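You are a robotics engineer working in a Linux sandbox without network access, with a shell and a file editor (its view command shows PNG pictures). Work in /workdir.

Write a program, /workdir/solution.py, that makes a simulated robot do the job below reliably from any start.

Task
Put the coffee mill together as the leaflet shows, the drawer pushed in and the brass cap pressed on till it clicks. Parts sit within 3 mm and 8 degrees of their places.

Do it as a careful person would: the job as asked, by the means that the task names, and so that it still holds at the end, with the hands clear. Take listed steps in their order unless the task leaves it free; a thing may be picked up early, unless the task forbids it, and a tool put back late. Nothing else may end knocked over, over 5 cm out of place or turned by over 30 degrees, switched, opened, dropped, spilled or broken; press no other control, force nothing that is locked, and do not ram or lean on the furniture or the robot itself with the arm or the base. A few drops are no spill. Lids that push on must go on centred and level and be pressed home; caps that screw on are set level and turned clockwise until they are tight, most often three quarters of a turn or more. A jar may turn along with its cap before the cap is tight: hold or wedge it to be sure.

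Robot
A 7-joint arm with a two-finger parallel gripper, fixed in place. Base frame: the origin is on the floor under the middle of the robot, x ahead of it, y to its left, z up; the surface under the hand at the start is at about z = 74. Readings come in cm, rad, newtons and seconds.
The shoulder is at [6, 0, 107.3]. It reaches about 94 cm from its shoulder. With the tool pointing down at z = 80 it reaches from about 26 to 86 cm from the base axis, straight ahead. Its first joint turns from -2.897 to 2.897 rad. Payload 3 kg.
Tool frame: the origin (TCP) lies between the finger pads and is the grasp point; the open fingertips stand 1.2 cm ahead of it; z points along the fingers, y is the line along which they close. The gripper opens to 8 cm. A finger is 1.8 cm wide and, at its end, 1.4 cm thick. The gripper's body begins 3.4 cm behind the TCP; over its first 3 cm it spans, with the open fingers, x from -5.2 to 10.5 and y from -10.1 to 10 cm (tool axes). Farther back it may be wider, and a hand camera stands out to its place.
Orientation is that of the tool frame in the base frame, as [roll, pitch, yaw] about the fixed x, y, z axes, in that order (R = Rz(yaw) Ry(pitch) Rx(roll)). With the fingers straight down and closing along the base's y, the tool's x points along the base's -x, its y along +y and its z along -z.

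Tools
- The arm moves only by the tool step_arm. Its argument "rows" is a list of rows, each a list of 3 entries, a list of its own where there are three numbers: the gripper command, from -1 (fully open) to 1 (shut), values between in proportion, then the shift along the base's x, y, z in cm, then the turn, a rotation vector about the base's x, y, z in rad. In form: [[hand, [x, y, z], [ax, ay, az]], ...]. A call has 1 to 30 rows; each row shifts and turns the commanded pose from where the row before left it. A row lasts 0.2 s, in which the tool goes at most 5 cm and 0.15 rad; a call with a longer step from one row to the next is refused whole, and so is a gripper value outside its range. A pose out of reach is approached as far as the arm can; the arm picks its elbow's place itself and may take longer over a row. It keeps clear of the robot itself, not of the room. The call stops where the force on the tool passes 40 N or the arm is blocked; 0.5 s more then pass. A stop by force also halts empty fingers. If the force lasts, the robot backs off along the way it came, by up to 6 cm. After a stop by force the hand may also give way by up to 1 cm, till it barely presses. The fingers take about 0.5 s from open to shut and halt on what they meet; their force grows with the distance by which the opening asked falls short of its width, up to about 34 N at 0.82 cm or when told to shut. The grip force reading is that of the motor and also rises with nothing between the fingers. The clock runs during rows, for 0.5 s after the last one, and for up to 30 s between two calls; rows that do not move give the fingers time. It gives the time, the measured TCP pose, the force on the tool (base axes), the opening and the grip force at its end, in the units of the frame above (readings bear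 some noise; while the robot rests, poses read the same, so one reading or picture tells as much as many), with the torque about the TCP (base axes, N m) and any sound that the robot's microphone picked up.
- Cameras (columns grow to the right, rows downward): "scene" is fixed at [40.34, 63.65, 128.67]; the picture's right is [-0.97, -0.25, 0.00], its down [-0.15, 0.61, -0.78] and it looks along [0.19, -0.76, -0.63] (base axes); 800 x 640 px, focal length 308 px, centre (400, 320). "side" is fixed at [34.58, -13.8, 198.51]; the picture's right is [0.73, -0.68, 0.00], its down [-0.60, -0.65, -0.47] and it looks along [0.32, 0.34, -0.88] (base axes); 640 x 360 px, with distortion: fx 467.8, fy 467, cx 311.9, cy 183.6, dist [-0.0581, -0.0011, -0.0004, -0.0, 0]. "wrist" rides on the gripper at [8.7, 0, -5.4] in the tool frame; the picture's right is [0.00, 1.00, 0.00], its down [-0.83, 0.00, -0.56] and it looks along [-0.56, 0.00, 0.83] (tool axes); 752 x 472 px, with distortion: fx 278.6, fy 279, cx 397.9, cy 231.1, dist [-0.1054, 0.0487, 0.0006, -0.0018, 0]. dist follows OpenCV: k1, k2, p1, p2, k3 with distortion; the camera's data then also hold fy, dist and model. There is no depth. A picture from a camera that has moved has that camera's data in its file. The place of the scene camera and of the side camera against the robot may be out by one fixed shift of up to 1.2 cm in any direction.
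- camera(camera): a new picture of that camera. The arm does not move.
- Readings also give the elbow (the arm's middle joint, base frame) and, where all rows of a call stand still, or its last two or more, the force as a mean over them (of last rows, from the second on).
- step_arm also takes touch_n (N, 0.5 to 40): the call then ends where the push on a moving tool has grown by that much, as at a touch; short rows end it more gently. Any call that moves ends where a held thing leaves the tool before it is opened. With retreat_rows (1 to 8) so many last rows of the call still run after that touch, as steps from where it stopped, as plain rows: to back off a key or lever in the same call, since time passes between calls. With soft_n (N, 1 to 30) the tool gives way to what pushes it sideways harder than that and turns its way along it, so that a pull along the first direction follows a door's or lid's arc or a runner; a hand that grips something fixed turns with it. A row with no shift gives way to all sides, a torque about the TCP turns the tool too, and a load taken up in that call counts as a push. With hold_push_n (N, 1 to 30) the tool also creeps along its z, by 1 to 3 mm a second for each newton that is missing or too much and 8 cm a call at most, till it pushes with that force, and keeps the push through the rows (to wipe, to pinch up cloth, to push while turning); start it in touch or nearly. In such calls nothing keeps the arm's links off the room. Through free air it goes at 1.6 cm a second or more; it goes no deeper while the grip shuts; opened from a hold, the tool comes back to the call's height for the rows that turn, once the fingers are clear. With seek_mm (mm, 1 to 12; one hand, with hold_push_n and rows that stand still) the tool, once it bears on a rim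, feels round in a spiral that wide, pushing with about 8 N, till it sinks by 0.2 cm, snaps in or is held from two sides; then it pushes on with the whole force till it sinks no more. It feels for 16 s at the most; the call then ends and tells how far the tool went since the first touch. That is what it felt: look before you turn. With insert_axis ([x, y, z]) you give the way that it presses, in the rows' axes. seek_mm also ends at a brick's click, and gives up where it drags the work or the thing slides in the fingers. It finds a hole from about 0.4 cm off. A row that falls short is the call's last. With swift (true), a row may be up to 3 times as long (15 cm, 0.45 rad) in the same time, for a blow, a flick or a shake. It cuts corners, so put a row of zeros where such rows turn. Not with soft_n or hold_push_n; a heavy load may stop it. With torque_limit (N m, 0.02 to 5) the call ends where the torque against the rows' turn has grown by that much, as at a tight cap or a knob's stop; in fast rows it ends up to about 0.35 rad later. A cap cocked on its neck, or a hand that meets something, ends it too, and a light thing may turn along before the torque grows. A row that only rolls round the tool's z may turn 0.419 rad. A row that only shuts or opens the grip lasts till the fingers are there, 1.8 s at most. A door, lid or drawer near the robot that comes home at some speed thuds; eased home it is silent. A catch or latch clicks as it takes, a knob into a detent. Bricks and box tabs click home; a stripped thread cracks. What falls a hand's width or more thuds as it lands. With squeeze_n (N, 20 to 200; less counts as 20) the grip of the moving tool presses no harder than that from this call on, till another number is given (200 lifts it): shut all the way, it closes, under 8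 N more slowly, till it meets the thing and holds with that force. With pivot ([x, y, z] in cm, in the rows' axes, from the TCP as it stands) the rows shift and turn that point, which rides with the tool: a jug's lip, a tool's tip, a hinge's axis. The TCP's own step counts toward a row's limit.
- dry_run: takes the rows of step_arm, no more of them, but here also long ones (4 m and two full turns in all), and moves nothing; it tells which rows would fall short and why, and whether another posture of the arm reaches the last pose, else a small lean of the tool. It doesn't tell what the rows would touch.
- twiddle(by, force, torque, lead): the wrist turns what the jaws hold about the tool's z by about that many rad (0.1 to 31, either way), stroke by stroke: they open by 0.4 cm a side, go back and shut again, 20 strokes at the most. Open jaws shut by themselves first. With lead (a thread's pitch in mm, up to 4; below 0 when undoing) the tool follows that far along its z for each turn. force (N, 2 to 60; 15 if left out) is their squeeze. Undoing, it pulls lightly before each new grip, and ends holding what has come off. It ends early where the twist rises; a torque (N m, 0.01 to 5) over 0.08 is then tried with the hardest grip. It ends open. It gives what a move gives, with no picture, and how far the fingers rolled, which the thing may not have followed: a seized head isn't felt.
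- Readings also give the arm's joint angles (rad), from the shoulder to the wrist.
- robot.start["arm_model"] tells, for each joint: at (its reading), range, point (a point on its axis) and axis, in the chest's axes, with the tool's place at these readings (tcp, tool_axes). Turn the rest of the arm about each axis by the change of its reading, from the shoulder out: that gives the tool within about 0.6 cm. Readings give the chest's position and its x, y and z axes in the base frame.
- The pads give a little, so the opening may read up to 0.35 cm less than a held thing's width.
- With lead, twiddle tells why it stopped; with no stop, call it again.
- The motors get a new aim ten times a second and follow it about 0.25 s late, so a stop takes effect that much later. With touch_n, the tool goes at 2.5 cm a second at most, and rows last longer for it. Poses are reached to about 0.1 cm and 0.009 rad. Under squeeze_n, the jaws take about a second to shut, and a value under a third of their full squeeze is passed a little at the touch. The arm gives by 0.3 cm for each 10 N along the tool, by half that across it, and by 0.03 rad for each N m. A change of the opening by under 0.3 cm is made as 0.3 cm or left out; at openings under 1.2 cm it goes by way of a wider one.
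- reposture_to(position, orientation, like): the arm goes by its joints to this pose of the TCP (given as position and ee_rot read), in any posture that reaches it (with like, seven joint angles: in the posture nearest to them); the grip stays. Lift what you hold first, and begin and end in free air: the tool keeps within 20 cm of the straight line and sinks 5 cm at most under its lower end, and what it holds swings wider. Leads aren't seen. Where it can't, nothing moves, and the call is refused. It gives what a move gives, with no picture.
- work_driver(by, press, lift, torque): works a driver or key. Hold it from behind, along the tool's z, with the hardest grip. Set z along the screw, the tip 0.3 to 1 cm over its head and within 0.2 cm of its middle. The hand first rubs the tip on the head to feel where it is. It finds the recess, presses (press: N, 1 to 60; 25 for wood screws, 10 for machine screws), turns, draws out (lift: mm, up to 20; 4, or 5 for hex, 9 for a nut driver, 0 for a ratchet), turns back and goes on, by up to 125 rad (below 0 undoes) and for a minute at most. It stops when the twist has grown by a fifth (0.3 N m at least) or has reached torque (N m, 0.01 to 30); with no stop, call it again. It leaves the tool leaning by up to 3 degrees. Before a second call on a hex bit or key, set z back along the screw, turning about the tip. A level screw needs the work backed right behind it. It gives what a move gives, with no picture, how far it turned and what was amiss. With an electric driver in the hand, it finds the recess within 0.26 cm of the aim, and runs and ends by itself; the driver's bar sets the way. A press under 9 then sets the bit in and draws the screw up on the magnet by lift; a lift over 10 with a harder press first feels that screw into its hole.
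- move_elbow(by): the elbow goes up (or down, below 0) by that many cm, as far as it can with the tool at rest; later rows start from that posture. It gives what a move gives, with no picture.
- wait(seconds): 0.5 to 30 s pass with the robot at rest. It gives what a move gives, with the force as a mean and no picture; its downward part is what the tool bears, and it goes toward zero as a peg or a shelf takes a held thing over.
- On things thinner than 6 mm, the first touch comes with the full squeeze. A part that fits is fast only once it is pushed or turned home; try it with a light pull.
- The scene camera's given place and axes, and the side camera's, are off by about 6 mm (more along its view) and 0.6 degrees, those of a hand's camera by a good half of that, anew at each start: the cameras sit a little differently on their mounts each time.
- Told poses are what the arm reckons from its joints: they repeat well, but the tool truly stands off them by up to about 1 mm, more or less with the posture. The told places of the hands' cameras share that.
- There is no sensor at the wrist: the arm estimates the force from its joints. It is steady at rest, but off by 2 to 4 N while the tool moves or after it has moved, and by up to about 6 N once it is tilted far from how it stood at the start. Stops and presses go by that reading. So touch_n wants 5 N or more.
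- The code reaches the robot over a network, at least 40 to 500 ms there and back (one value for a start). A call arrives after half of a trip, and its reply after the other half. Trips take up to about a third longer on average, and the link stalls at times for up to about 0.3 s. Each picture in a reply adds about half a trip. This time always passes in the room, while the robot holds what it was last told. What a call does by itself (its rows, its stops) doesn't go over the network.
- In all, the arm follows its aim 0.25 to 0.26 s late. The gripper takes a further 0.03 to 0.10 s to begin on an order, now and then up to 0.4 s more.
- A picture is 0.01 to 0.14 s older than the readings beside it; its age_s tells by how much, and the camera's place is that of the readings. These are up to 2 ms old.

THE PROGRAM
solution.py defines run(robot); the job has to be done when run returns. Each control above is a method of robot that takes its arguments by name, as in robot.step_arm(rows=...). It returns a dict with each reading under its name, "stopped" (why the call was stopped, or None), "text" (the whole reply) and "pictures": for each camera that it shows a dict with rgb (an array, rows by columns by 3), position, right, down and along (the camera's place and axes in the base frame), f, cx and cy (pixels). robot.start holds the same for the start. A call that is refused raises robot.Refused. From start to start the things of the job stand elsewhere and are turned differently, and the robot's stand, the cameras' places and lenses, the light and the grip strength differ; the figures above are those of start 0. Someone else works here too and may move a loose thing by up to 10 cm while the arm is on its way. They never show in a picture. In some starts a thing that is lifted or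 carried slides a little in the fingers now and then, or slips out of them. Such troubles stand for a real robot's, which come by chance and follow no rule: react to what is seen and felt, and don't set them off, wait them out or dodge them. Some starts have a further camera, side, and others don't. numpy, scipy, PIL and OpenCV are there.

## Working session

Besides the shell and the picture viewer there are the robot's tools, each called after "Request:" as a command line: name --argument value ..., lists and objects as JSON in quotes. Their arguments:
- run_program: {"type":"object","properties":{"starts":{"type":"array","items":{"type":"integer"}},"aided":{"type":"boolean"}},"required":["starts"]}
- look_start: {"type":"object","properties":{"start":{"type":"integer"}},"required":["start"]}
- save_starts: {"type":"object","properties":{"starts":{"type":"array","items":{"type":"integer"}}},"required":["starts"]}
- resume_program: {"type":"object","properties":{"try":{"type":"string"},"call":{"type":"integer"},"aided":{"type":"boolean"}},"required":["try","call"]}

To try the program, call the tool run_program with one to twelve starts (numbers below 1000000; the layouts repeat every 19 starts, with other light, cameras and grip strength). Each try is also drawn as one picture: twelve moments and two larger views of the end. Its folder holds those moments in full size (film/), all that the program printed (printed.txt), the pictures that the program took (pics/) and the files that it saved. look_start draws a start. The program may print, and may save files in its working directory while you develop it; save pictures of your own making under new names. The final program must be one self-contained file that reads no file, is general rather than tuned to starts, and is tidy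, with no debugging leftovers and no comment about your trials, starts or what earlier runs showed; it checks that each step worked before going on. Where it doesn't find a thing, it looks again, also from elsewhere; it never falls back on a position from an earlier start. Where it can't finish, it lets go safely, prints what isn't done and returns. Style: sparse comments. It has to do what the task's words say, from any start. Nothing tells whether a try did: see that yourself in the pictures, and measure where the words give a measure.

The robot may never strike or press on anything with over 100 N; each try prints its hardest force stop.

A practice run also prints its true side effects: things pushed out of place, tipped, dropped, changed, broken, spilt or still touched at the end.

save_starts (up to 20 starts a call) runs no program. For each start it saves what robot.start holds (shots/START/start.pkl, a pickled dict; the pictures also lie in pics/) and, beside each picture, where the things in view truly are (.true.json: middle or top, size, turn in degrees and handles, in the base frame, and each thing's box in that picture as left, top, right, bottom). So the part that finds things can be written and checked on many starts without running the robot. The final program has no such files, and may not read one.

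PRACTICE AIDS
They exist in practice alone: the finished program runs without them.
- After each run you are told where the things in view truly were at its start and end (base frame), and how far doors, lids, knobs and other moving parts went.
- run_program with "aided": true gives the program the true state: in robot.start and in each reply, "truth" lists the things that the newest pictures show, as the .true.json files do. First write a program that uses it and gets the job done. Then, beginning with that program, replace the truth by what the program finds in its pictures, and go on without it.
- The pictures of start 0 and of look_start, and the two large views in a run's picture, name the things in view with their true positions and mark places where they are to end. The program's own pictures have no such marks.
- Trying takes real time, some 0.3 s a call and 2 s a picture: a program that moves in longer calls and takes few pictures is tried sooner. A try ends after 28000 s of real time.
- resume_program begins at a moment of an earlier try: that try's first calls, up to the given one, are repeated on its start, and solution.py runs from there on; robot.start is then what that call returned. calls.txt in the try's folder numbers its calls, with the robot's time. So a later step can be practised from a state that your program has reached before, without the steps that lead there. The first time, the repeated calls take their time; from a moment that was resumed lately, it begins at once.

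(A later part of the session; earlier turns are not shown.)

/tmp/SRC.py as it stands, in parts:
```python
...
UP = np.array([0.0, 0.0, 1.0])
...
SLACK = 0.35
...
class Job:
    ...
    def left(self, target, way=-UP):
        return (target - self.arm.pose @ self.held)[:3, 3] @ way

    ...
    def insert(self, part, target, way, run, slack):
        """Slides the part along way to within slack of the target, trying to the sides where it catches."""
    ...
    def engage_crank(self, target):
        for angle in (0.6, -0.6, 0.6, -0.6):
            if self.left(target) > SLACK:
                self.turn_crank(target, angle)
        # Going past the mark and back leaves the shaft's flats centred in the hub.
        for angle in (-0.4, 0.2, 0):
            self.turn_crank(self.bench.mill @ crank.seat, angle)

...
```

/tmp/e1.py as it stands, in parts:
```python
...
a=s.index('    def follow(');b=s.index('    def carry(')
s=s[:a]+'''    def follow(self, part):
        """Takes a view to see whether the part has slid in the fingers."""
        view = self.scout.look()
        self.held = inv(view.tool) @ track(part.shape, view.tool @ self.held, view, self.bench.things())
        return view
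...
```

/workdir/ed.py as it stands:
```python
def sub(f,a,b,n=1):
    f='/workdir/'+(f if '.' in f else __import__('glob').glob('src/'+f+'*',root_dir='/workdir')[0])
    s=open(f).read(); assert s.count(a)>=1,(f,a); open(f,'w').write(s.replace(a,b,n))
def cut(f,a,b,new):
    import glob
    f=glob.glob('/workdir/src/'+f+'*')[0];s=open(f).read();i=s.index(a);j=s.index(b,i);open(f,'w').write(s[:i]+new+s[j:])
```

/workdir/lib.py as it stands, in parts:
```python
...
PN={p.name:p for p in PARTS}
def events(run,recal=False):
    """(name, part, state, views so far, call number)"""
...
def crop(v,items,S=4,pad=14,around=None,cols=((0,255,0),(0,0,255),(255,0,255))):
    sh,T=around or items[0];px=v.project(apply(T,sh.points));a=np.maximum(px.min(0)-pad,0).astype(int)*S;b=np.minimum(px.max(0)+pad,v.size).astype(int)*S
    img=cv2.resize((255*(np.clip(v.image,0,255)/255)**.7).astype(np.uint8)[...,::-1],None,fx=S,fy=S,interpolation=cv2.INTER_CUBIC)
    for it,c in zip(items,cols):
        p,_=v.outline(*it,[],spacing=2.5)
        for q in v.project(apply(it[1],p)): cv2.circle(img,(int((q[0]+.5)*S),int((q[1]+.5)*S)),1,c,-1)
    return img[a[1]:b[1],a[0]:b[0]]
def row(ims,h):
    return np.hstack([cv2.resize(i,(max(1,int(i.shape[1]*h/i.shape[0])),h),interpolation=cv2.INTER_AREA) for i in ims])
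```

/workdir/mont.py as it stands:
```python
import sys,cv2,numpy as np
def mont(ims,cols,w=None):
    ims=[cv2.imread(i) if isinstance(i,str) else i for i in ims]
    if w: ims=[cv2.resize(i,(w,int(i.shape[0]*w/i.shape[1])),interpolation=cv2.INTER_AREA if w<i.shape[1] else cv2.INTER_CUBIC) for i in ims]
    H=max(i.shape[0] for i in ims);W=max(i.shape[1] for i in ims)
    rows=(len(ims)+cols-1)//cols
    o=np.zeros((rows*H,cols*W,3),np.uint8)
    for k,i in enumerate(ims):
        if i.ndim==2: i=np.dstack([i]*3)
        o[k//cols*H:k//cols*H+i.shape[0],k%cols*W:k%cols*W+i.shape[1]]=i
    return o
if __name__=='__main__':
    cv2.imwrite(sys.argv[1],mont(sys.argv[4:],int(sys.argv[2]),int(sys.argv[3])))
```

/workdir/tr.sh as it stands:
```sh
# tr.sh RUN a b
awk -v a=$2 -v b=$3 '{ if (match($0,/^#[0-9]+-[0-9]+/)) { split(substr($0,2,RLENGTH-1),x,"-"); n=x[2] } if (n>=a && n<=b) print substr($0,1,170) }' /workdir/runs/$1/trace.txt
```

```bash
cd /workdir && python - <<'E'
from ed import sub, cut
sub('6','''        if self.insert(part, target, -UP, part.entry + 0.3, 1.6 if part is crank else SLACK) and part is crank:
            self.engage_crank(target)
        if self.left(target) < SLACK:
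''','''        slack = part.entry - 0.6 if part in (shaft, crank) else SLACK
        home = self.insert(part, target, -UP, part.entry + 0.3, slack)
        if home and part is crank:
            self.engage_crank(target)
            home = self.left(target) < SLACK
        if home:
''')
E
grep -h "on_mill(hopper\|on_mill(cover" runs/032*/trace.txt | awk '{printf "%s %s/%s; ", substr($2,9,3),$(NF-2),$NF}'; sh tr.sh 032_start1012 160 190 | grep hopper | cut -c1-170; cat > t20.py <<'E'
from lib import *
ev=events('032_start1012');R=[]
for n,p,st,V,i in [e for e in ev if e[0]=='on_mill' and e[1]=='hopper'][:1]+[e for e in ev if e[0]=='on_mill' and e[1]=='cover'][:1]:
    for v in V[-2:]: R.append(row([crop(v,[(PN[p].shape,st['mill']@PN[p].seat)],S=4,pad=12)],400))
cv2.imwrite('v/a.png',np.hstack(R))
E
python t20.py
```

```text
hop 0.58/0.30; cov 0.64/0.66; hop 0.59/0.31; cov 0.81/0.71; hop 0.57/0.29; cov 0.64/0.68; hop 0.43/0.21; hop 0.50/0.24; hop 0.51/0.24; hop 0.57/0.27; hop 0.57/0.27; cov 0.52/0.52; hop 0.74/0.20; cov 0.79/0.59; hop 0.61/0.30; cov 0.74/0.70; hop 0.62/0.24; cov 0.37/0.08; cov 0.37/0.08; cov 0.48/0.04; cov 0.48/0.04; cov 0.66/0.75; hop 0.59/0.26; cov 0.74/0.70; hop 0.71/0.27; cov 0.81/0.54; hop 0.55/0.22; cov 0.64/0.59; #165-165 on_mill(hopper (V V) ..) -> (0.26 [61.53 -8.98 81.56|0.0 0.0 -0.0]) rel [0.03 -0.00 -0.04|-0.0 0.0 -0.0] agr 0.43 col 0.21
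#174-174 on_table(hopper (V V V) 0) -> (0.00 None)
#174-174 fallen(hopper (V V V)) -> (0.33 [61.49 -9.00 81.58|0.0 0.0 -3.3])
#174-174 on_mill(hopper (V V V) ..) -> (0.30 [61.52 -9.00 81.57|0.0 0.0 -0.0]) rel [0.03 -0.03 -0.02|-0.0 0.0 -0.0] agr 0.50 col 0.24
#174-174 on_mill(hopper (V V V) ..) -> (0.30 [61.52 -9.00 81.58|0.0 0.0 -0.0]) rel [0.02 -0.03 -0.01|-0.0 0.0 -0.0] agr 0.51 col 0.24
#185-185 on_table(hopper (V V V) 0) -> (0.00 None)
#185-185 fallen(hopper (V V V)) -> (0.34 [61.48 -8.97 81.56|0.0 0.0 -95.5])
#185-185 on_mill(hopper (V V V) ..) -> (0.34 [61.49 -9.01 81.59|0.0 0.0 -0.0]) rel [-0.00 -0.04 -0.00|-0.0 0.0 -0.0] agr 0.57 col 0.27
#185-185 on_mill(hopper (V V V) ..) -> (0.34 [61.49 -9.01 81.59|0.0 0.0 -0.0]) rel [-0.00 -0.04 -0.00|-0.0 0.0 -0.0] agr 0.57 col 0.27
#165-185 find(hopper (61.51 -8.97 81.60)) -> True at -0.0,-0.0,9.9/0
#158-185 inspect(hopper) -> None
>> The hopper is in place.
```

View /workdir/v/a.png

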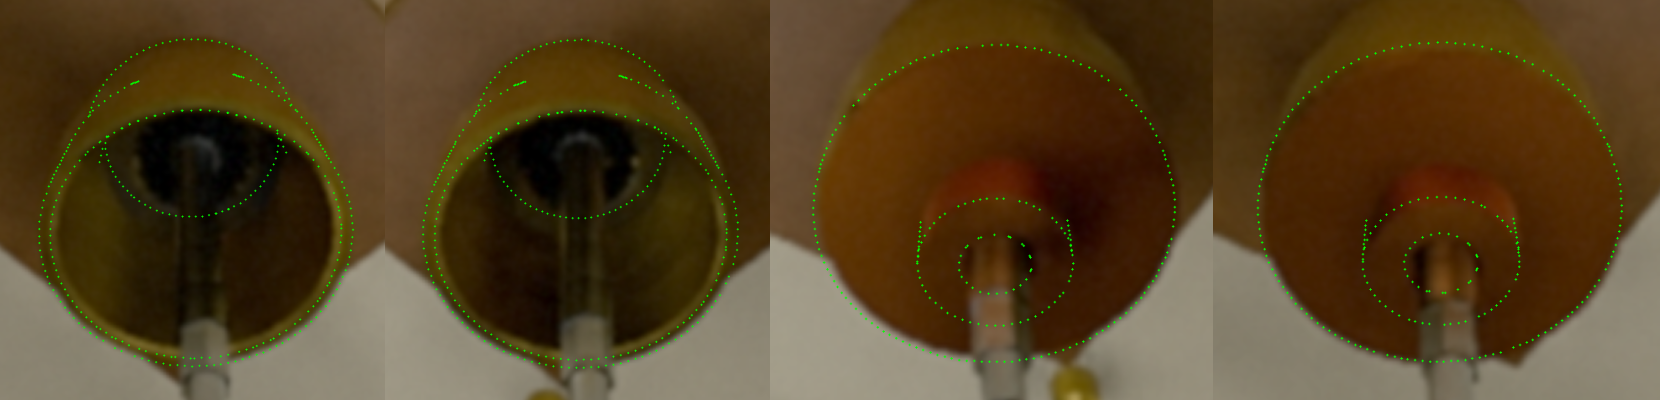

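```bash
cd /workdir && cat src/*.py > solution.py && python -c "import solution" && wc solution.py && awk 'length>120' solution.py | head; ls; diff -r src src_030 | head -200
```

```text
 1674  9253 78207 solution.py
base.py
calls.py
dev.py
ed.py
exp1.py
exp2.py
exp3.py
exp4.py
inj.py
lib.py
m1.py
m2.py
m3.py
m4.py
meas.py
mill.pkl
mk.sh
mkfind.py
mkfol.py
mki.sh
mont.py
pics
proto.py
proto2.py
protolib.py
pv.py
refine.py
refmill.py
runs
shots
solution.py
src
src_018
src_021
src_024
src_026
src_028
src_029
src_030
start0
stops.py
summ.py
t1.py
t10.py
t11.py
t12.py
t13.py
t14.py
t15.py
t16.py
t17.py
t18.py
t19.py
t2.py
t20.py
t3.py
t4.py
t5.py
t6.py
t7.py
t8.py
t9.py
tcal.py
tcol.py
tdet.py
tdet2.py
tfall.py
tfind.py
tfind2.py
tfol.py
tfol2.py
tfol3.py
tfol4.py
tfol5.py
tfol6.py
tfol7.py
tfol8.py
tleaf.py
tplan.py
tr.sh
ttip.py
v
vcrop.py
vfind.py
diff -r src/2_arm.py src_030/2_arm.py
159c159
<         """Goes exactly to a pose close by; False if something is in the way."""
---
>         """Takes out the error that a longer move leaves."""
163,166c163
<             self.move(goal, step=0.5, spin=0.05, touch_n=15)
<             if self.reading["stopped"]:
<                 return False
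<         return True
---
>             self.move(goal, step=1.0)
diff -r src/3_vision.py src_030/3_vision.py
17d16
< MOUNTING = (0.4, 0.4, 0.4, 0.01, 0.01, 0.01)
diff -r src/4_plan.py src_030/4_plan.py
109c109
<     if axis[2] > (0.99 if part.round else 0.999):
---
>     if axis[2] > 0.99:
diff -r src/5_scout.py src_030/5_scout.py
19c19
<     tips = [(roll, 0) for roll in YAWS[::2]] + [(0, 0.13), (0, -0.13), (0.2, 0), (-0.2, 0)]
---
>     tips = [(roll, 0) for roll in YAWS[::2]]
37c37
<         mill, views = self.measure_mill()
---
>         mill, views = self.survey(*self.find_mill())
83,95c83,85
<     def measure_mill(self):
<         for _ in range(3):
<             self.mount = np.eye(4)
<             mill, first = self.find_mill()
<             views = [first] + self.survey(mill)
<             score, mill = self.calibrate(mill, views)
<             if score > 0.6:
<                 return mill, views
<         raise Failed("the views of the mill do not agree")
< 
<     def survey(self, mill):
<         """Views from all round the mill."""
<         arm, views = self.arm, []
---
>     def survey(self, mill, first):
>         """Views from all round give both the mill's pose and the camera's mounting."""
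>         arm, views = self.arm, [first]
103,125c93,98
<         return views
< 
<     def remount(self, views, mount):
<         self.mount = mount
<         for view in views:
<             view.pose = view.told @ mount
< 
<     def calibrate(self, mill, views):
<         """Fits the mill's pose and the camera's mounting together; the mill is given as the first view shows it."""
<         guesses, fits = [], []
<         for offset in corners(np.arange(-2, 2.1, 0.4), np.arange(-2, 2.1, 0.4), [0]):
<             self.remount(views, self.to_tool @ shift(*offset) @ inv(self.to_tool))
<             pose = views[0].pose @ inv(views[0].told) @ mill
<             guesses.append((agreement(MILL, pose, views, within=4), (pose, self.mount)))
<         for pose, mount in leading(guesses, 4):
<             self.remount(views, mount)
<             for reach in (0.7, 0.7, 0.2):
<                 pose, correction = fit(MILL, pose, views, (1, 1, 0.03, 0, 0, 0.1) + MOUNTING, reach=reach)
<                 self.remount(views, self.mount @ correction)
<             fits.append((agreement(MILL, pose, views), (pose, self.mount)))
<         score, (mill, mount) = best_of(fits)
<         self.remount(views, mount)
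<         return score, mill
---
>         for reach in (0.7, 0.2):
>             mill, correction = fit(MILL, mill, views, (1, 1, 0.03, 0, 0, 0.1) + (0.4,) * 3 + (0.01,) * 3, reach=reach)
>             self.mount = self.mount @ correction
>             for view in views:
>                 view.pose = view.told @ self.mount
>         return mill, views
153c126
<                         if not bench.overlaps(part, shift(z=0.5) @ guess)]
---
>                         if not bench.overlaps(part, shift(z=0.3) @ guess)]
diff -r src/6_job.py src_030/6_job.py
76c76,77
<             if alike(part, pose, bench.poses[part], 0.5) and arm.settle(grasp.at(pose)):
---
>             if alike(part, pose, bench.poses[part], 0.5):
>                 arm.settle(grasp.at(pose))
98,99d98
<         if not self.arm.move(shift(z=1.5) @ self.arm.pose, step=0.5, touch_n=15):
<             raise Failed(f"the {part} is caught")
140,141c139
<             cramped = bench.leeway(shift(*-0.25 * way) @ aim, arm.opening, bench.cloud()) < 0.1
<             if cramped or not arm.settle(shift(*-run * way) @ aim):
---
>             if bench.leeway(shift(*-0.25 * way) @ aim, arm.opening, bench.cloud()) < 0.1:
142a141
>             arm.settle(shift(*-run * way) @ aim)
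184,186c183
<         slack = part.entry - 0.6 if part in (shaft, crank) else SLACK
<         home = self.insert(part, target, -UP, part.entry + 0.3, slack)
<         if home and part is crank:
---
>         if self.insert(part, target, -UP, part.entry + 0.3, 1.6 if part is crank else SLACK) and part is crank:
188,189c185
<             home = self.left(target) < SLACK
<         if home:
---
>         if self.left(target) < SLACK:
```

```bash
cd /workdir && cat src/6_job.py
```

```text
# The job

ATTEMPTS = 12
TOUCH = 6.0
SLACK = 0.35
NUDGES = [(0, 0)] + [(radius * np.cos(angle), radius * np.sin(angle))
                     for radius, count in ((0.09, 4), (0.18, 8)) for angle in np.arange(count) * 2 * np.pi / count]


class Job:
    def __init__(self, arm):
        self.arm = arm
        self.scout = Scout(arm)
        self.bench = self.scout.bench
        self.in_hand, self.held = None, np.eye(4)    # the part last taken, and its pose in the tool's frame

    def assemble(self):
        bench = self.bench
        for part in PARTS:
            try:
                self.install(part)
            except Failed as trouble:
                print(f"Looking again, because {trouble}.")
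                self.withdraw()
                self.scout.find(part, bench.poses.get(part, bench.mill)[:3, 3])
                self.install(part)
            bench.fitted.append(part)
            print(f"The {part} is in place.")

    def install(self, part):
        bench = self.bench
        for _ in range(ATTEMPTS):
            if part not in bench.poses and not self.scout.find(part, bench.mill[:3, 3]):
                raise Failed(f"the {part} was not found")
            if bench.at_seat(part) and (part is not cap or self.arm.clicked):
                return
            if part is cap and bench.at_seat(cap):
                self.press_cap()
            elif part is drawer and bench.entered(drawer):
                self.push_drawer()
            else:
                self.handle(*bench.next_move(part))
        raise Failed(f"the {part} did not go home")

    def handle(self, part, grasp, target, fits):
        try:
            if not self.pick(part, grasp):
                return
            if not fits:
                self.put_down(part, target)
            elif part is drawer:
                self.enter_drawer()
            else:
                self.stack(part, inv(self.bench.mill) @ target)
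        except Dropped:
            print(f"The {part} slipped out of the fingers.")
            self.arm.open(0)
            self.scout.find(part, self.arm.pose[:3, 3])

    def pick(self, part, grasp):
        arm, bench, scout = self.arm, self.bench, self.scout
        above = shift(z=8) @ grasp.at(bench.poses[part])
        bench.go(above)
        arm.open(grasp.opening)
        view = scout.look()
        if not scout.check_loose(view, part):
            return False
        if norm(arm.pose - above) > 1:
            bench.go(above)
            arm.open(grasp.opening)
        tool = grasp.at(bench.poses[part])
        if arm.move(tool, step=0.5, touch_n=8):
            pose = scout.locate(part, [view, scout.picture()], 0.1)[1]
            if alike(part, pose, bench.poses[part], 0.5) and arm.settle(grasp.at(pose)):
                arm.holding = arm.shut(grasp.width)
        else:
            bench.balked.append(tool)
        if not arm.holding:
            arm.open(grasp.opening)
            arm.move(shift(z=8) @ arm.pose, step=1.5)
            scout.find(part, tool[:3, 3])
            return False
        self.in_hand, self.held = part, inv(arm.pose) @ grasp.at(pose) @ inv(grasp.tool)
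        self.held[1, 3] -= (self.held @ grasp.tool)[1, 3]
        del bench.poses[part]
        arm.clicked = False
        return True

    def follow(self, part):
        """Takes a view to see whether the part has slid in the fingers."""
        view = self.scout.look()
        self.held = inv(view.tool) @ track(part.shape, view.tool @ self.held, view, self.bench.things())
        return view

    def carry(self, part, pose):
        if not self.arm.move(shift(z=1.5) @ self.arm.pose, step=0.5, touch_n=15):
            raise Failed(f"the {part} is caught")
        self.bench.go(pose @ inv(self.held), apply(self.held, part.shape.points))

    def aim(self, part):
        self.arm.rest()
        view = self.follow(part)
        held = [(part.shape, view.tool @ self.held)]
        self.scout.locate_mill(view, held)
        self.scout.locate_shaft([view], held)

    def left(self, target, way=-UP):
        return (target - self.arm.pose @ self.held)[:3, 3] @ way

    def release(self, part, away=4 * UP):
        self.bench.poses[part] = self.arm.pose @ self.held
        self.arm.open(self.arm.opening + 1.4)
        self.arm.move(shift(*away) @ self.arm.pose, step=1.0)

    def put_down(self, part, target):
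        arm = self.arm
        self.carry(part, shift(z=1.5) @ target)
        self.follow(part)
        tool = target @ inv(self.held)
        spare = np.clip(lowest(tool, hand_boxes(arm.opening)) - TABLE - 0.2, 0.3, 1.2)
        if arm.move(shift(z=1.2) @ tool, step=0.5, touch_n=10):
            arm.move(shift(z=-spare) @ tool, step=0.12, touch_n=TOUCH)
        across = arm.pose[:3, 1]
        self.release(part, 4 * (UP - across[2] * across))
        self.bench.poses[part] = target
        if tilt(target) > 0.05:
            self.scout.find(part, apply(target, part.shape.middle))

    def put_back(self, part):
        self.put_down(part, self.bench.resting_place(part, self.held))

    def insert(self, part, target, way, run, slack):
        """Slides the part along way to within slack of the target, trying to the sides where it catches."""
        arm, bench = self.arm, self.bench
        across = np.array([np.cross(arm.pose[:3, 1], way), arm.pose[:3, 1]])
        for nudge in NUDGES:
            aim = shift(*nudge @ across) @ target @ inv(self.held)
            cramped = bench.leeway(shift(*-0.25 * way) @ aim, arm.opening, bench.cloud()) < 0.1
            if cramped or not arm.settle(shift(*-run * way) @ aim):
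                break
            arm.move(shift(*0.25 * way) @ aim, step=0.12, touch_n=TOUCH)
            self.follow(part)
            if self.left(target, way) < slack:
                return True
            run = self.left(target, way) + 0.25
        return False

    def enter_drawer(self):
        arm, bench = self.arm, self.bench
        before = shift(-11.2, 0, 1.0) @ drawer.seat
        self.carry(drawer, bench.mill @ before)
        self.aim(drawer)
        inward, target = bench.mill[:3, 0], bench.mill @ shift(-DRAWER_RUN, 0, 0.2) @ drawer.seat
        if not self.insert(drawer, target, inward, 9.3 - DRAWER_RUN, 0.6):
            arm.move(shift(*self.left(bench.mill @ before, inward) * inward) @ arm.pose, step=0.5)
            return self.put_back(drawer)
        arm.move(shift(z=-0.2) @ arm.pose, step=0.1, touch_n=TOUCH)
        self.release(drawer, 5 * UP - inward)

    def push_drawer(self):
        arm, bench = self.arm, self.bench
        home = bench.mill @ shift(-8.55, 0, 3.2) @ pointing(0, -0.25)
        inward = bench.mill[:3, 0]
        out = (bench.mill @ drawer.seat - bench.poses[drawer])[:3, 3] @ inward
        arm.open(0.4)
        if bench.go(shift(*-(out + 1.5) * inward) @ home):
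            for force in (10, 20, 30):
                if (home - arm.pose)[:3, 3] @ inward > 0.2:
                    arm.move(shift(*0.6 * inward) @ home, step=0.25, touch_n=force)
            arm.move(shift(*-inward) @ arm.pose, step=0.5)
        self.scout.inspect(drawer)

    def on_shaft(self, pose):
        return shift(*(self.bench.poses[shaft] - pose)[:2, 3]) @ pose

    def stack(self, part, seat):
        """Lowers the part onto the mill; seat is its pose there, in the mill's frame."""
        arm, bench, scout = self.arm, self.bench, self.scout
        self.carry(part, shift(z=part.entry + 1.2) @ bench.mill @ seat)
        self.aim(part)
        target = self.on_shaft(bench.mill @ seat) if part in (crank, cap) else bench.mill @ seat
        slack = part.entry - 0.6 if part in (shaft, crank) else SLACK
        home = self.insert(part, target, -UP, part.entry + 0.3, slack)
        if home and part is crank:
            self.engage_crank(target)
            home = self.left(target) < SLACK
        if home:
            self.release(part)
            scout.inspect(part)
        else:
            arm.move(shift(z=part.entry + 1.2 - self.left(target)) @ arm.pose, step=0.4)
            self.put_back(part)
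            scout.locate_shaft(scout.examine_mill(bench.mill[:3, 3]))

    def turn_crank(self, target, angle):
        """Turns the crank about the target's axis to that angle from it, under a light push."""
        now = inv(target) @ self.arm.pose @ self.held
        sweep = np.linspace(heading(now[:, 0]), angle, 6)[1:]
        self.arm.move(*(target @ shift(z=now[2, 3]) @ turn(z=each) @ inv(self.held) for each in sweep),
                      spin=0.05, hold_push_n=5, insert_axis=[0, 0, -1])

    def engage_crank(self, target):
        for angle in (0.6, -0.6, 0.6, -0.6):
            if self.left(target) > SLACK:
                self.turn_crank(target, angle)
        # Going past the mark and back leaves the shaft's flats centred in the hub.
        for angle in (-0.4, 0.2, 0):
            self.turn_crank(self.bench.mill @ crank.seat, angle)

    def press_cap(self):
        arm, bench = self.arm, self.bench
        press = shift(*apply(bench.poses[cap], [0, 0, 1.82 + FINGERTIP])) @ pointing(arm.split(arm.pose)[-1])
        bench.go(shift(z=1.5) @ press)
        arm.open(0)
        arm.settle(shift(z=0.4) @ press)
        for force in (14, 22, 32):
            if not arm.clicked:
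                arm.move(shift(z=-2) @ press, step=0.1, touch_n=force)
        arm.move(shift(z=2) @ press, step=1.0)
        arm.open(8)
        self.scout.inspect(cap)

    def withdraw(self):
        """Sets down what the hand still holds and takes the hand clear."""
        arm = self.arm
        with suppress(Failed, Dropped):
            if arm.holding:
                self.put_back(self.in_hand)
        with suppress(Dropped):
            if arm.holding:
                arm.move(shift(z=TABLE + FINGERTIP - arm.pose[2, 3]) @ arm.pose, step=0.3, touch_n=TOUCH)
        arm.open(arm.opening + 1.4)
        arm.move(shift(z=max(0, TABLE + 32 - arm.pose[2, 3])) @ arm.pose, step=2.0)


def run(robot):
    job = None
    try:
        job = Job(Arm(robot))
        job.assemble()
        print("The coffee mill is put together.")
    except Exception as trouble:
        undone = PARTS[len(job.bench.fitted):] if job else PARTS
        print(f"Stopped, because {trouble}. Not fitted: {', '.join(map(str, undone))}.")
    if job:
        job.withdraw()
```

Request:
run_program --starts '[2000,2001,2002,2003,2004,2005,2006,2007,2008,2009]'

```text
start 2000: the program ran to its end; ended at 608 s after 334 calls; force stops 0; side effects: none; picture: runs/033_start2000/film.png
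truly, at the start (base frame, cm): mill drawer middle [38.5, 3.5, 76.0], turned 121.0 degrees; ring burr middle [45.7, -7.0, 75.3], turned 86.0 degrees; burr shaft middle [58.4, 10.2, 79.5], turned -114.0 degrees; brass hopper middle [74.7, 1.4, 76.3], turned 39.0 degrees; copper cover middle [44.9, -23.3, 75.0], turned 106.0 degrees; black collar middle [63.2, -29.7, 74.6], turned -160.0 degrees; crank middle [50.5, -43.2, 75.5], turned 135.0 degrees; brass cap middle [71.9, -20.6, 74.9], turned -34.0 degrees
truly, at the end (base frame, cm): mill drawer middle [59.5, -9.0, 77.0], turned -90.0 degrees; brass hopper middle [61.5, -9.0, 83.9], turned 65.0 degrees; copper cover middle [61.6, -9.0, 86.6], turned 112.0 degrees; black collar middle [61.6, -9.0, 88.3], turned -164.0 degrees; crank middle [61.6, -12.7, 90.2], turned -89.0 degrees; brass cap middle [61.5, -9.1, 91.0], turned -41.0 degrees; leaflet middle [92.8, -10.2, 87.3], turned -95.0 degrees
The drawer is in place.
The ring burr is in place.
The burr shaft is in place.
The hopper is in place.
The cover is in place.
The collar is in place.
The crank is in place.
The cap is in place.
The coffee mill is put together.

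start 2001: the program ran to its end; ended at 545 s after 285 calls; force stops 0; side effects: none; picture: runs/033_start2001/film.png
truly, at the start (base frame, cm): mill drawer middle [61.0, -0.8, 76.0], turned -19.0 degrees; ring burr middle [43.5, -2.2, 75.3], turned 21.0 degrees; burr shaft middle [51.5, -6.6, 79.5], turned -97.0 degrees; brass hopper middle [55.3, -43.1, 76.3], turned 49.0 degrees; copper cover middle [42.0, -62.1, 75.0], turned -69.0 degrees; black collar middle [47.3, -33.3, 74.6], turned 139.0 degrees; crank middle [42.1, -13.6, 75.5], turned 154.0 degrees; brass cap middle [56.4, -10.8, 74.9], turned -128.0 degrees
truly, at the end (base frame, cm): mill drawer middle [54.5, -24.0, 77.0], turned -90.0 degrees; brass hopper middle [56.5, -23.9, 83.9], turned 47.0 degrees; copper cover middle [56.5, -24.0, 86.6], turned -52.0 degrees; black collar middle [56.6, -24.0, 88.3], turned 142.0 degrees; crank middle [56.5, -27.6, 90.2], turned -90.0 degrees; brass cap middle [56.6, -24.1, 91.1], turned -128.0 degrees; leaflet middle [88.0, -26.0, 87.3], turned -85.0 degrees
The drawer is in place.
The ring burr is in place.
The burr shaft is in place.
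The hopper is in place.
The cover is in place.
The collar is in place.
The crank is in place.
The cap is in place.
The coffee mill is put together.

start 2002: the program ran to its end; ended at 786 s after 406 calls; force stops 0; side effects: none; picture: runs/033_start2002/film.png
truly, at the start (base frame, cm): mill drawer middle [74.4, 7.0, 76.0], turned 72.0 degrees; ring burr middle [79.0, -11.3, 75.3], turned -123.0 degrees; burr shaft middle [53.6, -1.5, 79.5], turned -107.0 degrees; brass hopper middle [55.8, -37.4, 76.3], turned 16.0 degrees; copper cover middle [39.4, -14.4, 75.0], turned -169.0 degrees; black collar middle [53.3, -51.8, 74.6], turned 171.0 degrees; crank middle [51.8, -26.7, 75.5], turned -155.0 degrees; brass cap middle [65.5, -39.2, 74.9], turned 117.0 degrees
truly, at the end (base frame, cm): mill drawer middle [59.5, -14.0, 77.0], turned -90.0 degrees; ring burr middle [61.6, -14.0, 81.4], turned 177.0 degrees; burr shaft middle [61.6, -14.1, 85.6], turned -149.0 degrees; brass hopper middle [61.6, -14.0, 83.9], turned 13.0 degrees; copper cover middle [61.6, -14.1, 86.6], turned -173.0 degrees; black collar middle [61.6, -14.1, 88.3], turned 171.0 degrees; crank middle [61.7, -17.7, 90.2], turned -89.0 degrees; brass cap middle [61.6, -14.1, 91.0], turned 117.0 degrees; leaflet middle [94.8, -16.6, 87.3], turned -87.0 degrees
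The drawer is in place.
The ring burr slipped out of the fingers.
The ring burr is in place.
The burr shaft is in place.
The hopper is in place.
The cover is in place.
The collar is in place.
The crank is in place.
The cap is in place.
The coffee mill is put together.

start 2003: the program ran to its end; ended at 669 s after 326 calls; force stops 0; side effects: none; picture: runs/033_start2003/film.png
truly, at the start (base frame, cm): mill drawer middle [25.7, 63.8, 76.0], turned 133.0 degrees; ring burr middle [24.4, 74.7, 75.3], turned 20.0 degrees; burr shaft middle [44.5, 59.4, 79.5], turned -79.0 degrees; brass hopper middle [59.2, 38.4, 76.3], turned 48.0 degrees; copper cover middle [28.3, 36.2, 75.0], turned 146.0 degrees; black collar middle [60.4, 47.5, 74.6], turned -85.0 degrees; crank middle [75.6, 36.4, 75.5], turned -60.0 degrees; brass cap middle [55.8, 56.3, 74.9], turned -50.0 degrees
truly, at the end (base frame, cm): mill drawer middle [44.9, 46.3, 77.0], turned -45.0 degrees; ring burr middle [46.2, 47.7, 81.4], turned 23.0 degrees; burr shaft middle [46.3, 47.8, 85.6], turned -103.0 degrees; brass hopper middle [46.3, 47.7, 83.9], turned 47.0 degrees; copper cover middle [46.3, 47.8, 86.6], turned 145.0 degrees; black collar middle [46.3, 47.8, 88.3], turned -80.0 degrees; crank middle [48.9, 45.3, 90.2], turned -43.0 degrees; brass cap middle [46.3, 47.8, 91.0], turned -43.0 degrees; leaflet middle [63.8, 68.0, 87.3], turned -42.0 degrees
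The drawer is in place.
The ring burr is in place.
The burr shaft is in place.
The hopper is in place.
The cover is in place.
The collar is in place.
The crank is in place.
The cap is in place.
The coffee mill is put together.

start 2004: the program ran to its end; ended at 634 s after 336 calls; force stops 0; side effects: none; picture: runs/033_start2004/film.png
truly, at the start (base frame, cm): mill drawer middle [30.2, 46.4, 76.0], turned -161.0 degrees; ring burr middle [41.4, 69.5, 75.3], turned -19.0 degrees; burr shaft middle [52.5, 54.2, 79.5], turned -76.0 degrees; brass hopper middle [72.0, 36.4, 76.3], turned -129.0 degrees; copper cover middle [69.5, 24.5, 75.0], turned 165.0 degrees; black collar middle [73.0, 12.2, 74.6], turned 23.0 degrees; crank middle [72.8, 2.0, 75.5], turned 157.0 degrees; brass cap middle [78.3, 39.9, 74.9], turned 118.0 degrees
truly, at the end (base frame, cm): mill drawer middle [55.5, 35.8, 77.0], turned -45.0 degrees; ring burr middle [57.0, 37.1, 81.4], turned -26.0 degrees; burr shaft middle [57.0, 37.1, 85.6], turned -105.0 degrees; brass hopper middle [56.9, 37.2, 83.9], turned -130.0 degrees; copper cover middle [57.0, 37.2, 86.6], turned 155.0 degrees; black collar middle [57.0, 37.2, 88.3], turned 22.0 degrees; crank middle [59.6, 34.6, 90.2], turned -45.0 degrees; brass cap middle [57.0, 37.1, 91.0], turned 84.0 degrees; leaflet middle [75.6, 64.8, 87.3], turned -43.0 degrees
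The drawer is in place.
The ring burr is in place.
The burr shaft is in place.
The hopper is in place.
The cover is in place.
The collar is in place.
The crank is in place.
The cap is in place.
The coffee mill is put together.

start 2005: the program ran to its end; ended at 646 s after 306 calls; force stops 0; side effects: none; picture: runs/033_start2005/film.png
truly, at the start (base frame, cm): mill drawer middle [56.1, 21.0, 76.0], turned -116.0 degrees; ring burr middle [70.0, 3.6, 75.3], turned -57.0 degrees; burr shaft middle [54.0, 9.3, 79.5], turned -118.0 degrees; brass hopper middle [60.0, -27.9, 76.3], turned 154.0 degrees; copper cover middle [49.9, -38.3, 75.0], turned 22.0 degrees; black collar middle [70.7, -22.6, 74.6], turned 123.0 degrees; crank middle [45.2, -6.2, 75.5], turned 146.0 degrees; brass cap middle [72.1, -15.9, 74.9], turned -136.0 degrees
truly, at the end (base frame, cm): mill drawer middle [59.5, -9.1, 77.0], turned -90.0 degrees; ring burr middle [61.5, -9.0, 81.4], turned -55.0 degrees; brass hopper middle [61.5, -9.0, 83.9], turned 155.0 degrees; copper cover middle [61.6, -9.0, 86.6], turned 19.0 degrees; black collar middle [61.6, -9.0, 88.3], turned 126.0 degrees; crank middle [61.6, -12.7, 90.2], turned -91.0 degrees; brass cap middle [61.6, -9.1, 91.0], turned -138.0 degrees; leaflet middle [91.7, -21.1, 87.3], turned -98.0 degrees
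The drawer is in place.
The ring burr is in place.
The burr shaft is in place.
The hopper is in place.
The cover is in place.
The collar is in place.
The crank is in place.
The cap is in place.
The coffee mill is put together.

start 2006: the program ran to its end; ended at 662 s after 329 calls; force stops 0; side effects: none; picture: runs/033_start2006/film.png
truly, at the start (base frame, cm): mill drawer middle [37.3, 47.0, 76.0], turned 155.0 degrees; ring burr middle [50.1, 14.6, 75.3], turned 1.0 degrees; burr shaft middle [60.4, 42.1, 79.5], turned -81.0 degrees; brass hopper middle [58.6, 16.5, 76.3], turned -127.0 degrees; copper cover middle [70.6, 14.8, 75.0], turned -61.0 degrees; black collar middle [44.9, 18.6, 74.6], turned 179.0 degrees; crank middle [71.1, 24.7, 75.5], turned 128.0 degrees; brass cap middle [67.4, 2.0, 74.9], turned -180.0 degrees
truly, at the end (base frame, cm): mill drawer middle [54.5, 30.9, 77.0], turned -90.0 degrees; ring burr middle [56.5, 31.0, 81.4], turned 8.0 degrees; burr shaft middle [56.5, 31.0, 85.6], turned -88.0 degrees; brass hopper middle [56.5, 31.0, 83.9], turned -112.0 degrees; copper cover middle [56.6, 31.0, 86.6], turned -53.0 degrees; black collar middle [56.6, 30.9, 88.3], turned 178.0 degrees; crank middle [56.7, 27.4, 90.2], turned -88.0 degrees; brass cap middle [56.5, 30.9, 91.0], turned 179.0 degrees; leaflet middle [88.7, 32.5, 87.3], turned -91.0 degrees
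The drawer is in place.
The ring burr is in place.
The burr shaft is in place.
The hopper is in place.
The cover is in place.
The collar is in place.
The crank is in place.
The cap is in place.
The coffee mill is put together.

start 2007: the program ran to its end; ended at 1024 s after 471 calls; force stops 1, the hardest at 84 N; side effects: none; picture: runs/033_start2007/film.png
truly, at the start (base frame, cm): mill drawer middle [57.1, 46.1, 76.0], turned -87.0 degrees; ring burr middle [33.9, 26.1, 75.3], turned -114.0 degrees; burr shaft middle [70.7, 13.6, 79.5], turned -73.0 degrees; brass hopper middle [48.8, -17.2, 76.3], turned -38.0 degrees; copper cover middle [62.6, -4.4, 75.0], turned 21.0 degrees; black collar middle [52.8, 25.8, 74.6], turned -125.0 degrees; crank middle [68.1, 5.7, 75.5], turned 42.0 degrees; brass cap middle [55.9, -5.7, 74.9], turned -23.0 degrees
truly, at the end (base frame, cm): mill drawer middle [54.5, 11.1, 77.0], turned -90.0 degrees; ring burr middle [56.5, 11.0, 81.4], turned -120.0 degrees; burr shaft middle [56.5, 11.0, 85.6], turned -89.0 degrees; brass hopper middle [56.6, 11.0, 83.9], turned -40.0 degrees; copper cover middle [56.5, 11.0, 86.6], turned 22.0 degrees; black collar middle [56.5, 11.0, 88.3], turned -127.0 degrees; crank middle [56.5, 7.4, 90.2], turned -89.0 degrees; brass cap middle [56.5, 11.0, 91.0], turned -22.0 degrees; leaflet middle [85.5, 14.2, 87.3], turned -90.0 degrees
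The crank slipped out of the fingers.
The drawer is in place.
The ring burr is in place.
The burr shaft is in place.
The hopper is in place.
The cover is in place.
The collar is in place.
The crank is in place.
The cap is in place.
The coffee mill is put together.

start 2008: the program ran to its end; ended at 604 s after 336 calls; force stops 0; side effects: none; picture: runs/033_start2008/film.png
truly, at the start (base frame, cm): mill drawer middle [67.7, 8.3, 76.0], turned -154.0 degrees; ring burr middle [54.5, -1.9, 75.3], turned -84.0 degrees; burr shaft middle [62.8, -7.2, 79.5], turned -116.0 degrees; brass hopper middle [77.3, -45.9, 76.3], turned 106.0 degrees; copper cover middle [41.1, -18.3, 75.0], turned 109.0 degrees; black collar middle [73.1, -32.3, 74.6], turned -54.0 degrees; crank middle [58.6, -34.0, 75.5], turned 12.0 degrees; brass cap middle [41.1, -48.7, 74.9], turned -85.0 degrees
truly, at the end (base frame, cm): mill drawer middle [59.5, -19.0, 77.0], turned -90.0 degrees; ring burr middle [61.5, -19.0, 81.4], turned -81.0 degrees; burr shaft middle [61.5, -19.0, 85.6], turned -150.0 degrees; brass hopper middle [61.5, -19.0, 83.9], turned 118.0 degrees; copper cover middle [61.6, -19.0, 86.6], turned 97.0 degrees; black collar middle [61.6, -19.0, 88.3], turned -43.0 degrees; crank middle [61.5, -22.6, 90.2], turned -90.0 degrees; brass cap middle [61.5, -19.1, 91.0], turned -87.0 degrees; leaflet middle [88.9, -12.2, 87.3], turned -88.0 degrees
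The drawer is in place.
The ring burr is in place.
The burr shaft is in place.
The hopper is in place.
The cover is in place.
The collar is in place.
The crank is in place.
The cap is in place.
The coffee mill is put together.

start 2009: the program ran to its end; ended at 614 s after 354 calls; force stops 0; side effects: none; picture: runs/033_start2009/film.png
truly, at the start (base frame, cm): mill drawer middle [35.6, 34.0, 76.0], turned -26.0 degrees; ring burr middle [51.3, 22.9, 75.3], turned -58.0 degrees; burr shaft middle [54.8, 29.0, 79.5], turned -63.0 degrees; brass hopper middle [66.4, 22.2, 76.3], turned -99.0 degrees; copper cover middle [40.7, 18.1, 75.0], turned -109.0 degrees; black collar middle [53.9, -13.8, 74.6], turned 154.0 degrees; crank middle [68.0, 11.6, 75.5], turned 66.0 degrees; brass cap middle [48.0, -0.4, 74.9], turned -55.0 degrees
truly, at the end (base frame, cm): mill drawer middle [54.5, 11.0, 77.0], turned -90.0 degrees; ring burr middle [56.5, 11.0, 81.4], turned -60.0 degrees; burr shaft middle [56.5, 11.0, 85.6], turned -89.0 degrees; brass hopper middle [56.5, 11.0, 83.9], turned -100.0 degrees; copper cover middle [56.5, 11.0, 86.6], turned -62.0 degrees; black collar middle [56.5, 11.0, 88.3], turned 155.0 degrees; crank middle [56.6, 7.4, 90.2], turned -89.0 degrees; brass cap middle [56.5, 10.9, 91.0], turned -58.0 degrees; leaflet middle [85.8, 6.2, 87.3], turned -96.0 degrees
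The drawer is in place.
The ring burr is in place.
The burr shaft is in place.
The hopper is in place.
The cover is in place.
The collar is in place.
The crank is in place.
The cap is in place.
The coffee mill is put together.
```

```bash
cd /workdir && cp -r src src_033 && ls runs/033_start2007 runs/033_start2007/film && cat stops.py calls.py pv.py; grep -n -i "force\|stop" runs/033_start2007/calls.txt | head -20; head -30 runs/033_start2007/calls.txt | cut -c1-250
```

```text
runs/033_start2007:
calls.txt
film
film.png
pics
printed.txt
solution.py

runs/033_start2007/film:
00_0s.png
01_26s.png
02_82s.png
03_107s.png
04_189s.png
05_250s.png
06_321s.png
07_422s.png
08_552s.png
09_685s.png
10_862s.png
11_1024s.png
import pickle,sys,glob
for pat in sys.argv[1:]:
  for d in sorted(glob.glob(f'/workdir/runs/{pat}*'),key=lambda d:int(d.split('start')[-1])):
    log=[e for e in pickle.load(open(d+'/log.pkl','rb')) if e[0]!='note']
    for i,(n,k,r,w) in enumerate(log):
        t=r.get('text','');st=r.get('stopped')
        odd=[l[:110] for l in t.split('\n') if 'out of reach' in l or l.startswith('heard') and 'snap' not in l]
        if st and 'as much as was asked' not in st or odd:
            print(d.split('/')[-1],i,r['position'],r['opening'],(st or '')[:130],odd,w.replace('_rows<','').replace('<g<','<')[:42])
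from lib import *
log=load(sys.argv[1]);a,b=(int(sys.argv[2]),int(sys.argv[3])) if len(sys.argv)>2 else (0,9999)
i=0
for n,k,r,w in log[1:]:
    if n!='note': i+=1
    if not a<=i<=b: continue
    if 'position' in r: print(i,n,len(k.get('rows',[])),{x:y for x,y in k.items() if x!='rows'},r['position'],r['contact_force'],r['opening'],*( [r['joint angles'],r['elbow']] if 'J' in sys.argv else []),[l[:150] for l in r["text"].split("\n") if not l.startswith(("clock","position","ee_rot","contact_f","wrist_t","opening","grasp_f","joint a","elbow:","chest","joints allow","stops so"))],w.replace('_rows<','')[:40])
    elif n=='note': print('   note',k[0])
    else: print(i,n,w[:40])
"""pv.py RUN call... : pictures at those calls with the map drawn"""
from lib import *
run=sys.argv[1];ev=events(run);V=ev[-1][3];ims=[]
for c in map(int,sys.argv[2:]):
    v=min(V,key=lambda v:abs(v.n-c));n,p,st,_,i=next((e for e in ev if e[4]>=v.n),ev[-1])
    items=[(MILL,st['mill'])]+[(PN[k].shape,T) for k,T in st['poses'].items()]
    im=draw(v,items)
    if n=='follow': im=draw(v,[(PN[p].shape,v.tool@st['held'])],img=im,col=(0,0,255))
    cv2.putText(im,str(v.n),(5,25),0,.8,(255,0,0),2);ims.append(im)
if len(ims)%2: ims.append(ims[0]*0)
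cv2.imwrite('v/a.png',np.vstack([np.hstack(ims[i:i+2]) for i in range(0,len(ims),2)]))
1 1.6 s reposture_to
2 2.1 s camera
3 3.4 s step_arm
4 3.5 s camera
5 7.2 s step_arm
6 7.4 s camera
7 9.0 s step_arm
8 9.2 s camera
9 12.5 s step_arm
10 12.7 s camera
11 16.1 s step_arm
12 16.3 s camera
13 17.9 s step_arm
14 18.1 s camera
15 21.6 s step_arm
16 21.8 s camera
17 25.6 s step_arm
18 28.9 s step_arm
19 29.1 s camera
20 31.4 s step_arm
21 33.6 s step_arm
22 33.8 s camera
23 67.0 s step_arm
24 69.9 s step_arm
25 72.8 s step_arm
26 75.5 s step_arm
27 76.8 s step_arm
28 77.0 s camera
29 81.6 s step_arm
30 81.8 s camera
```

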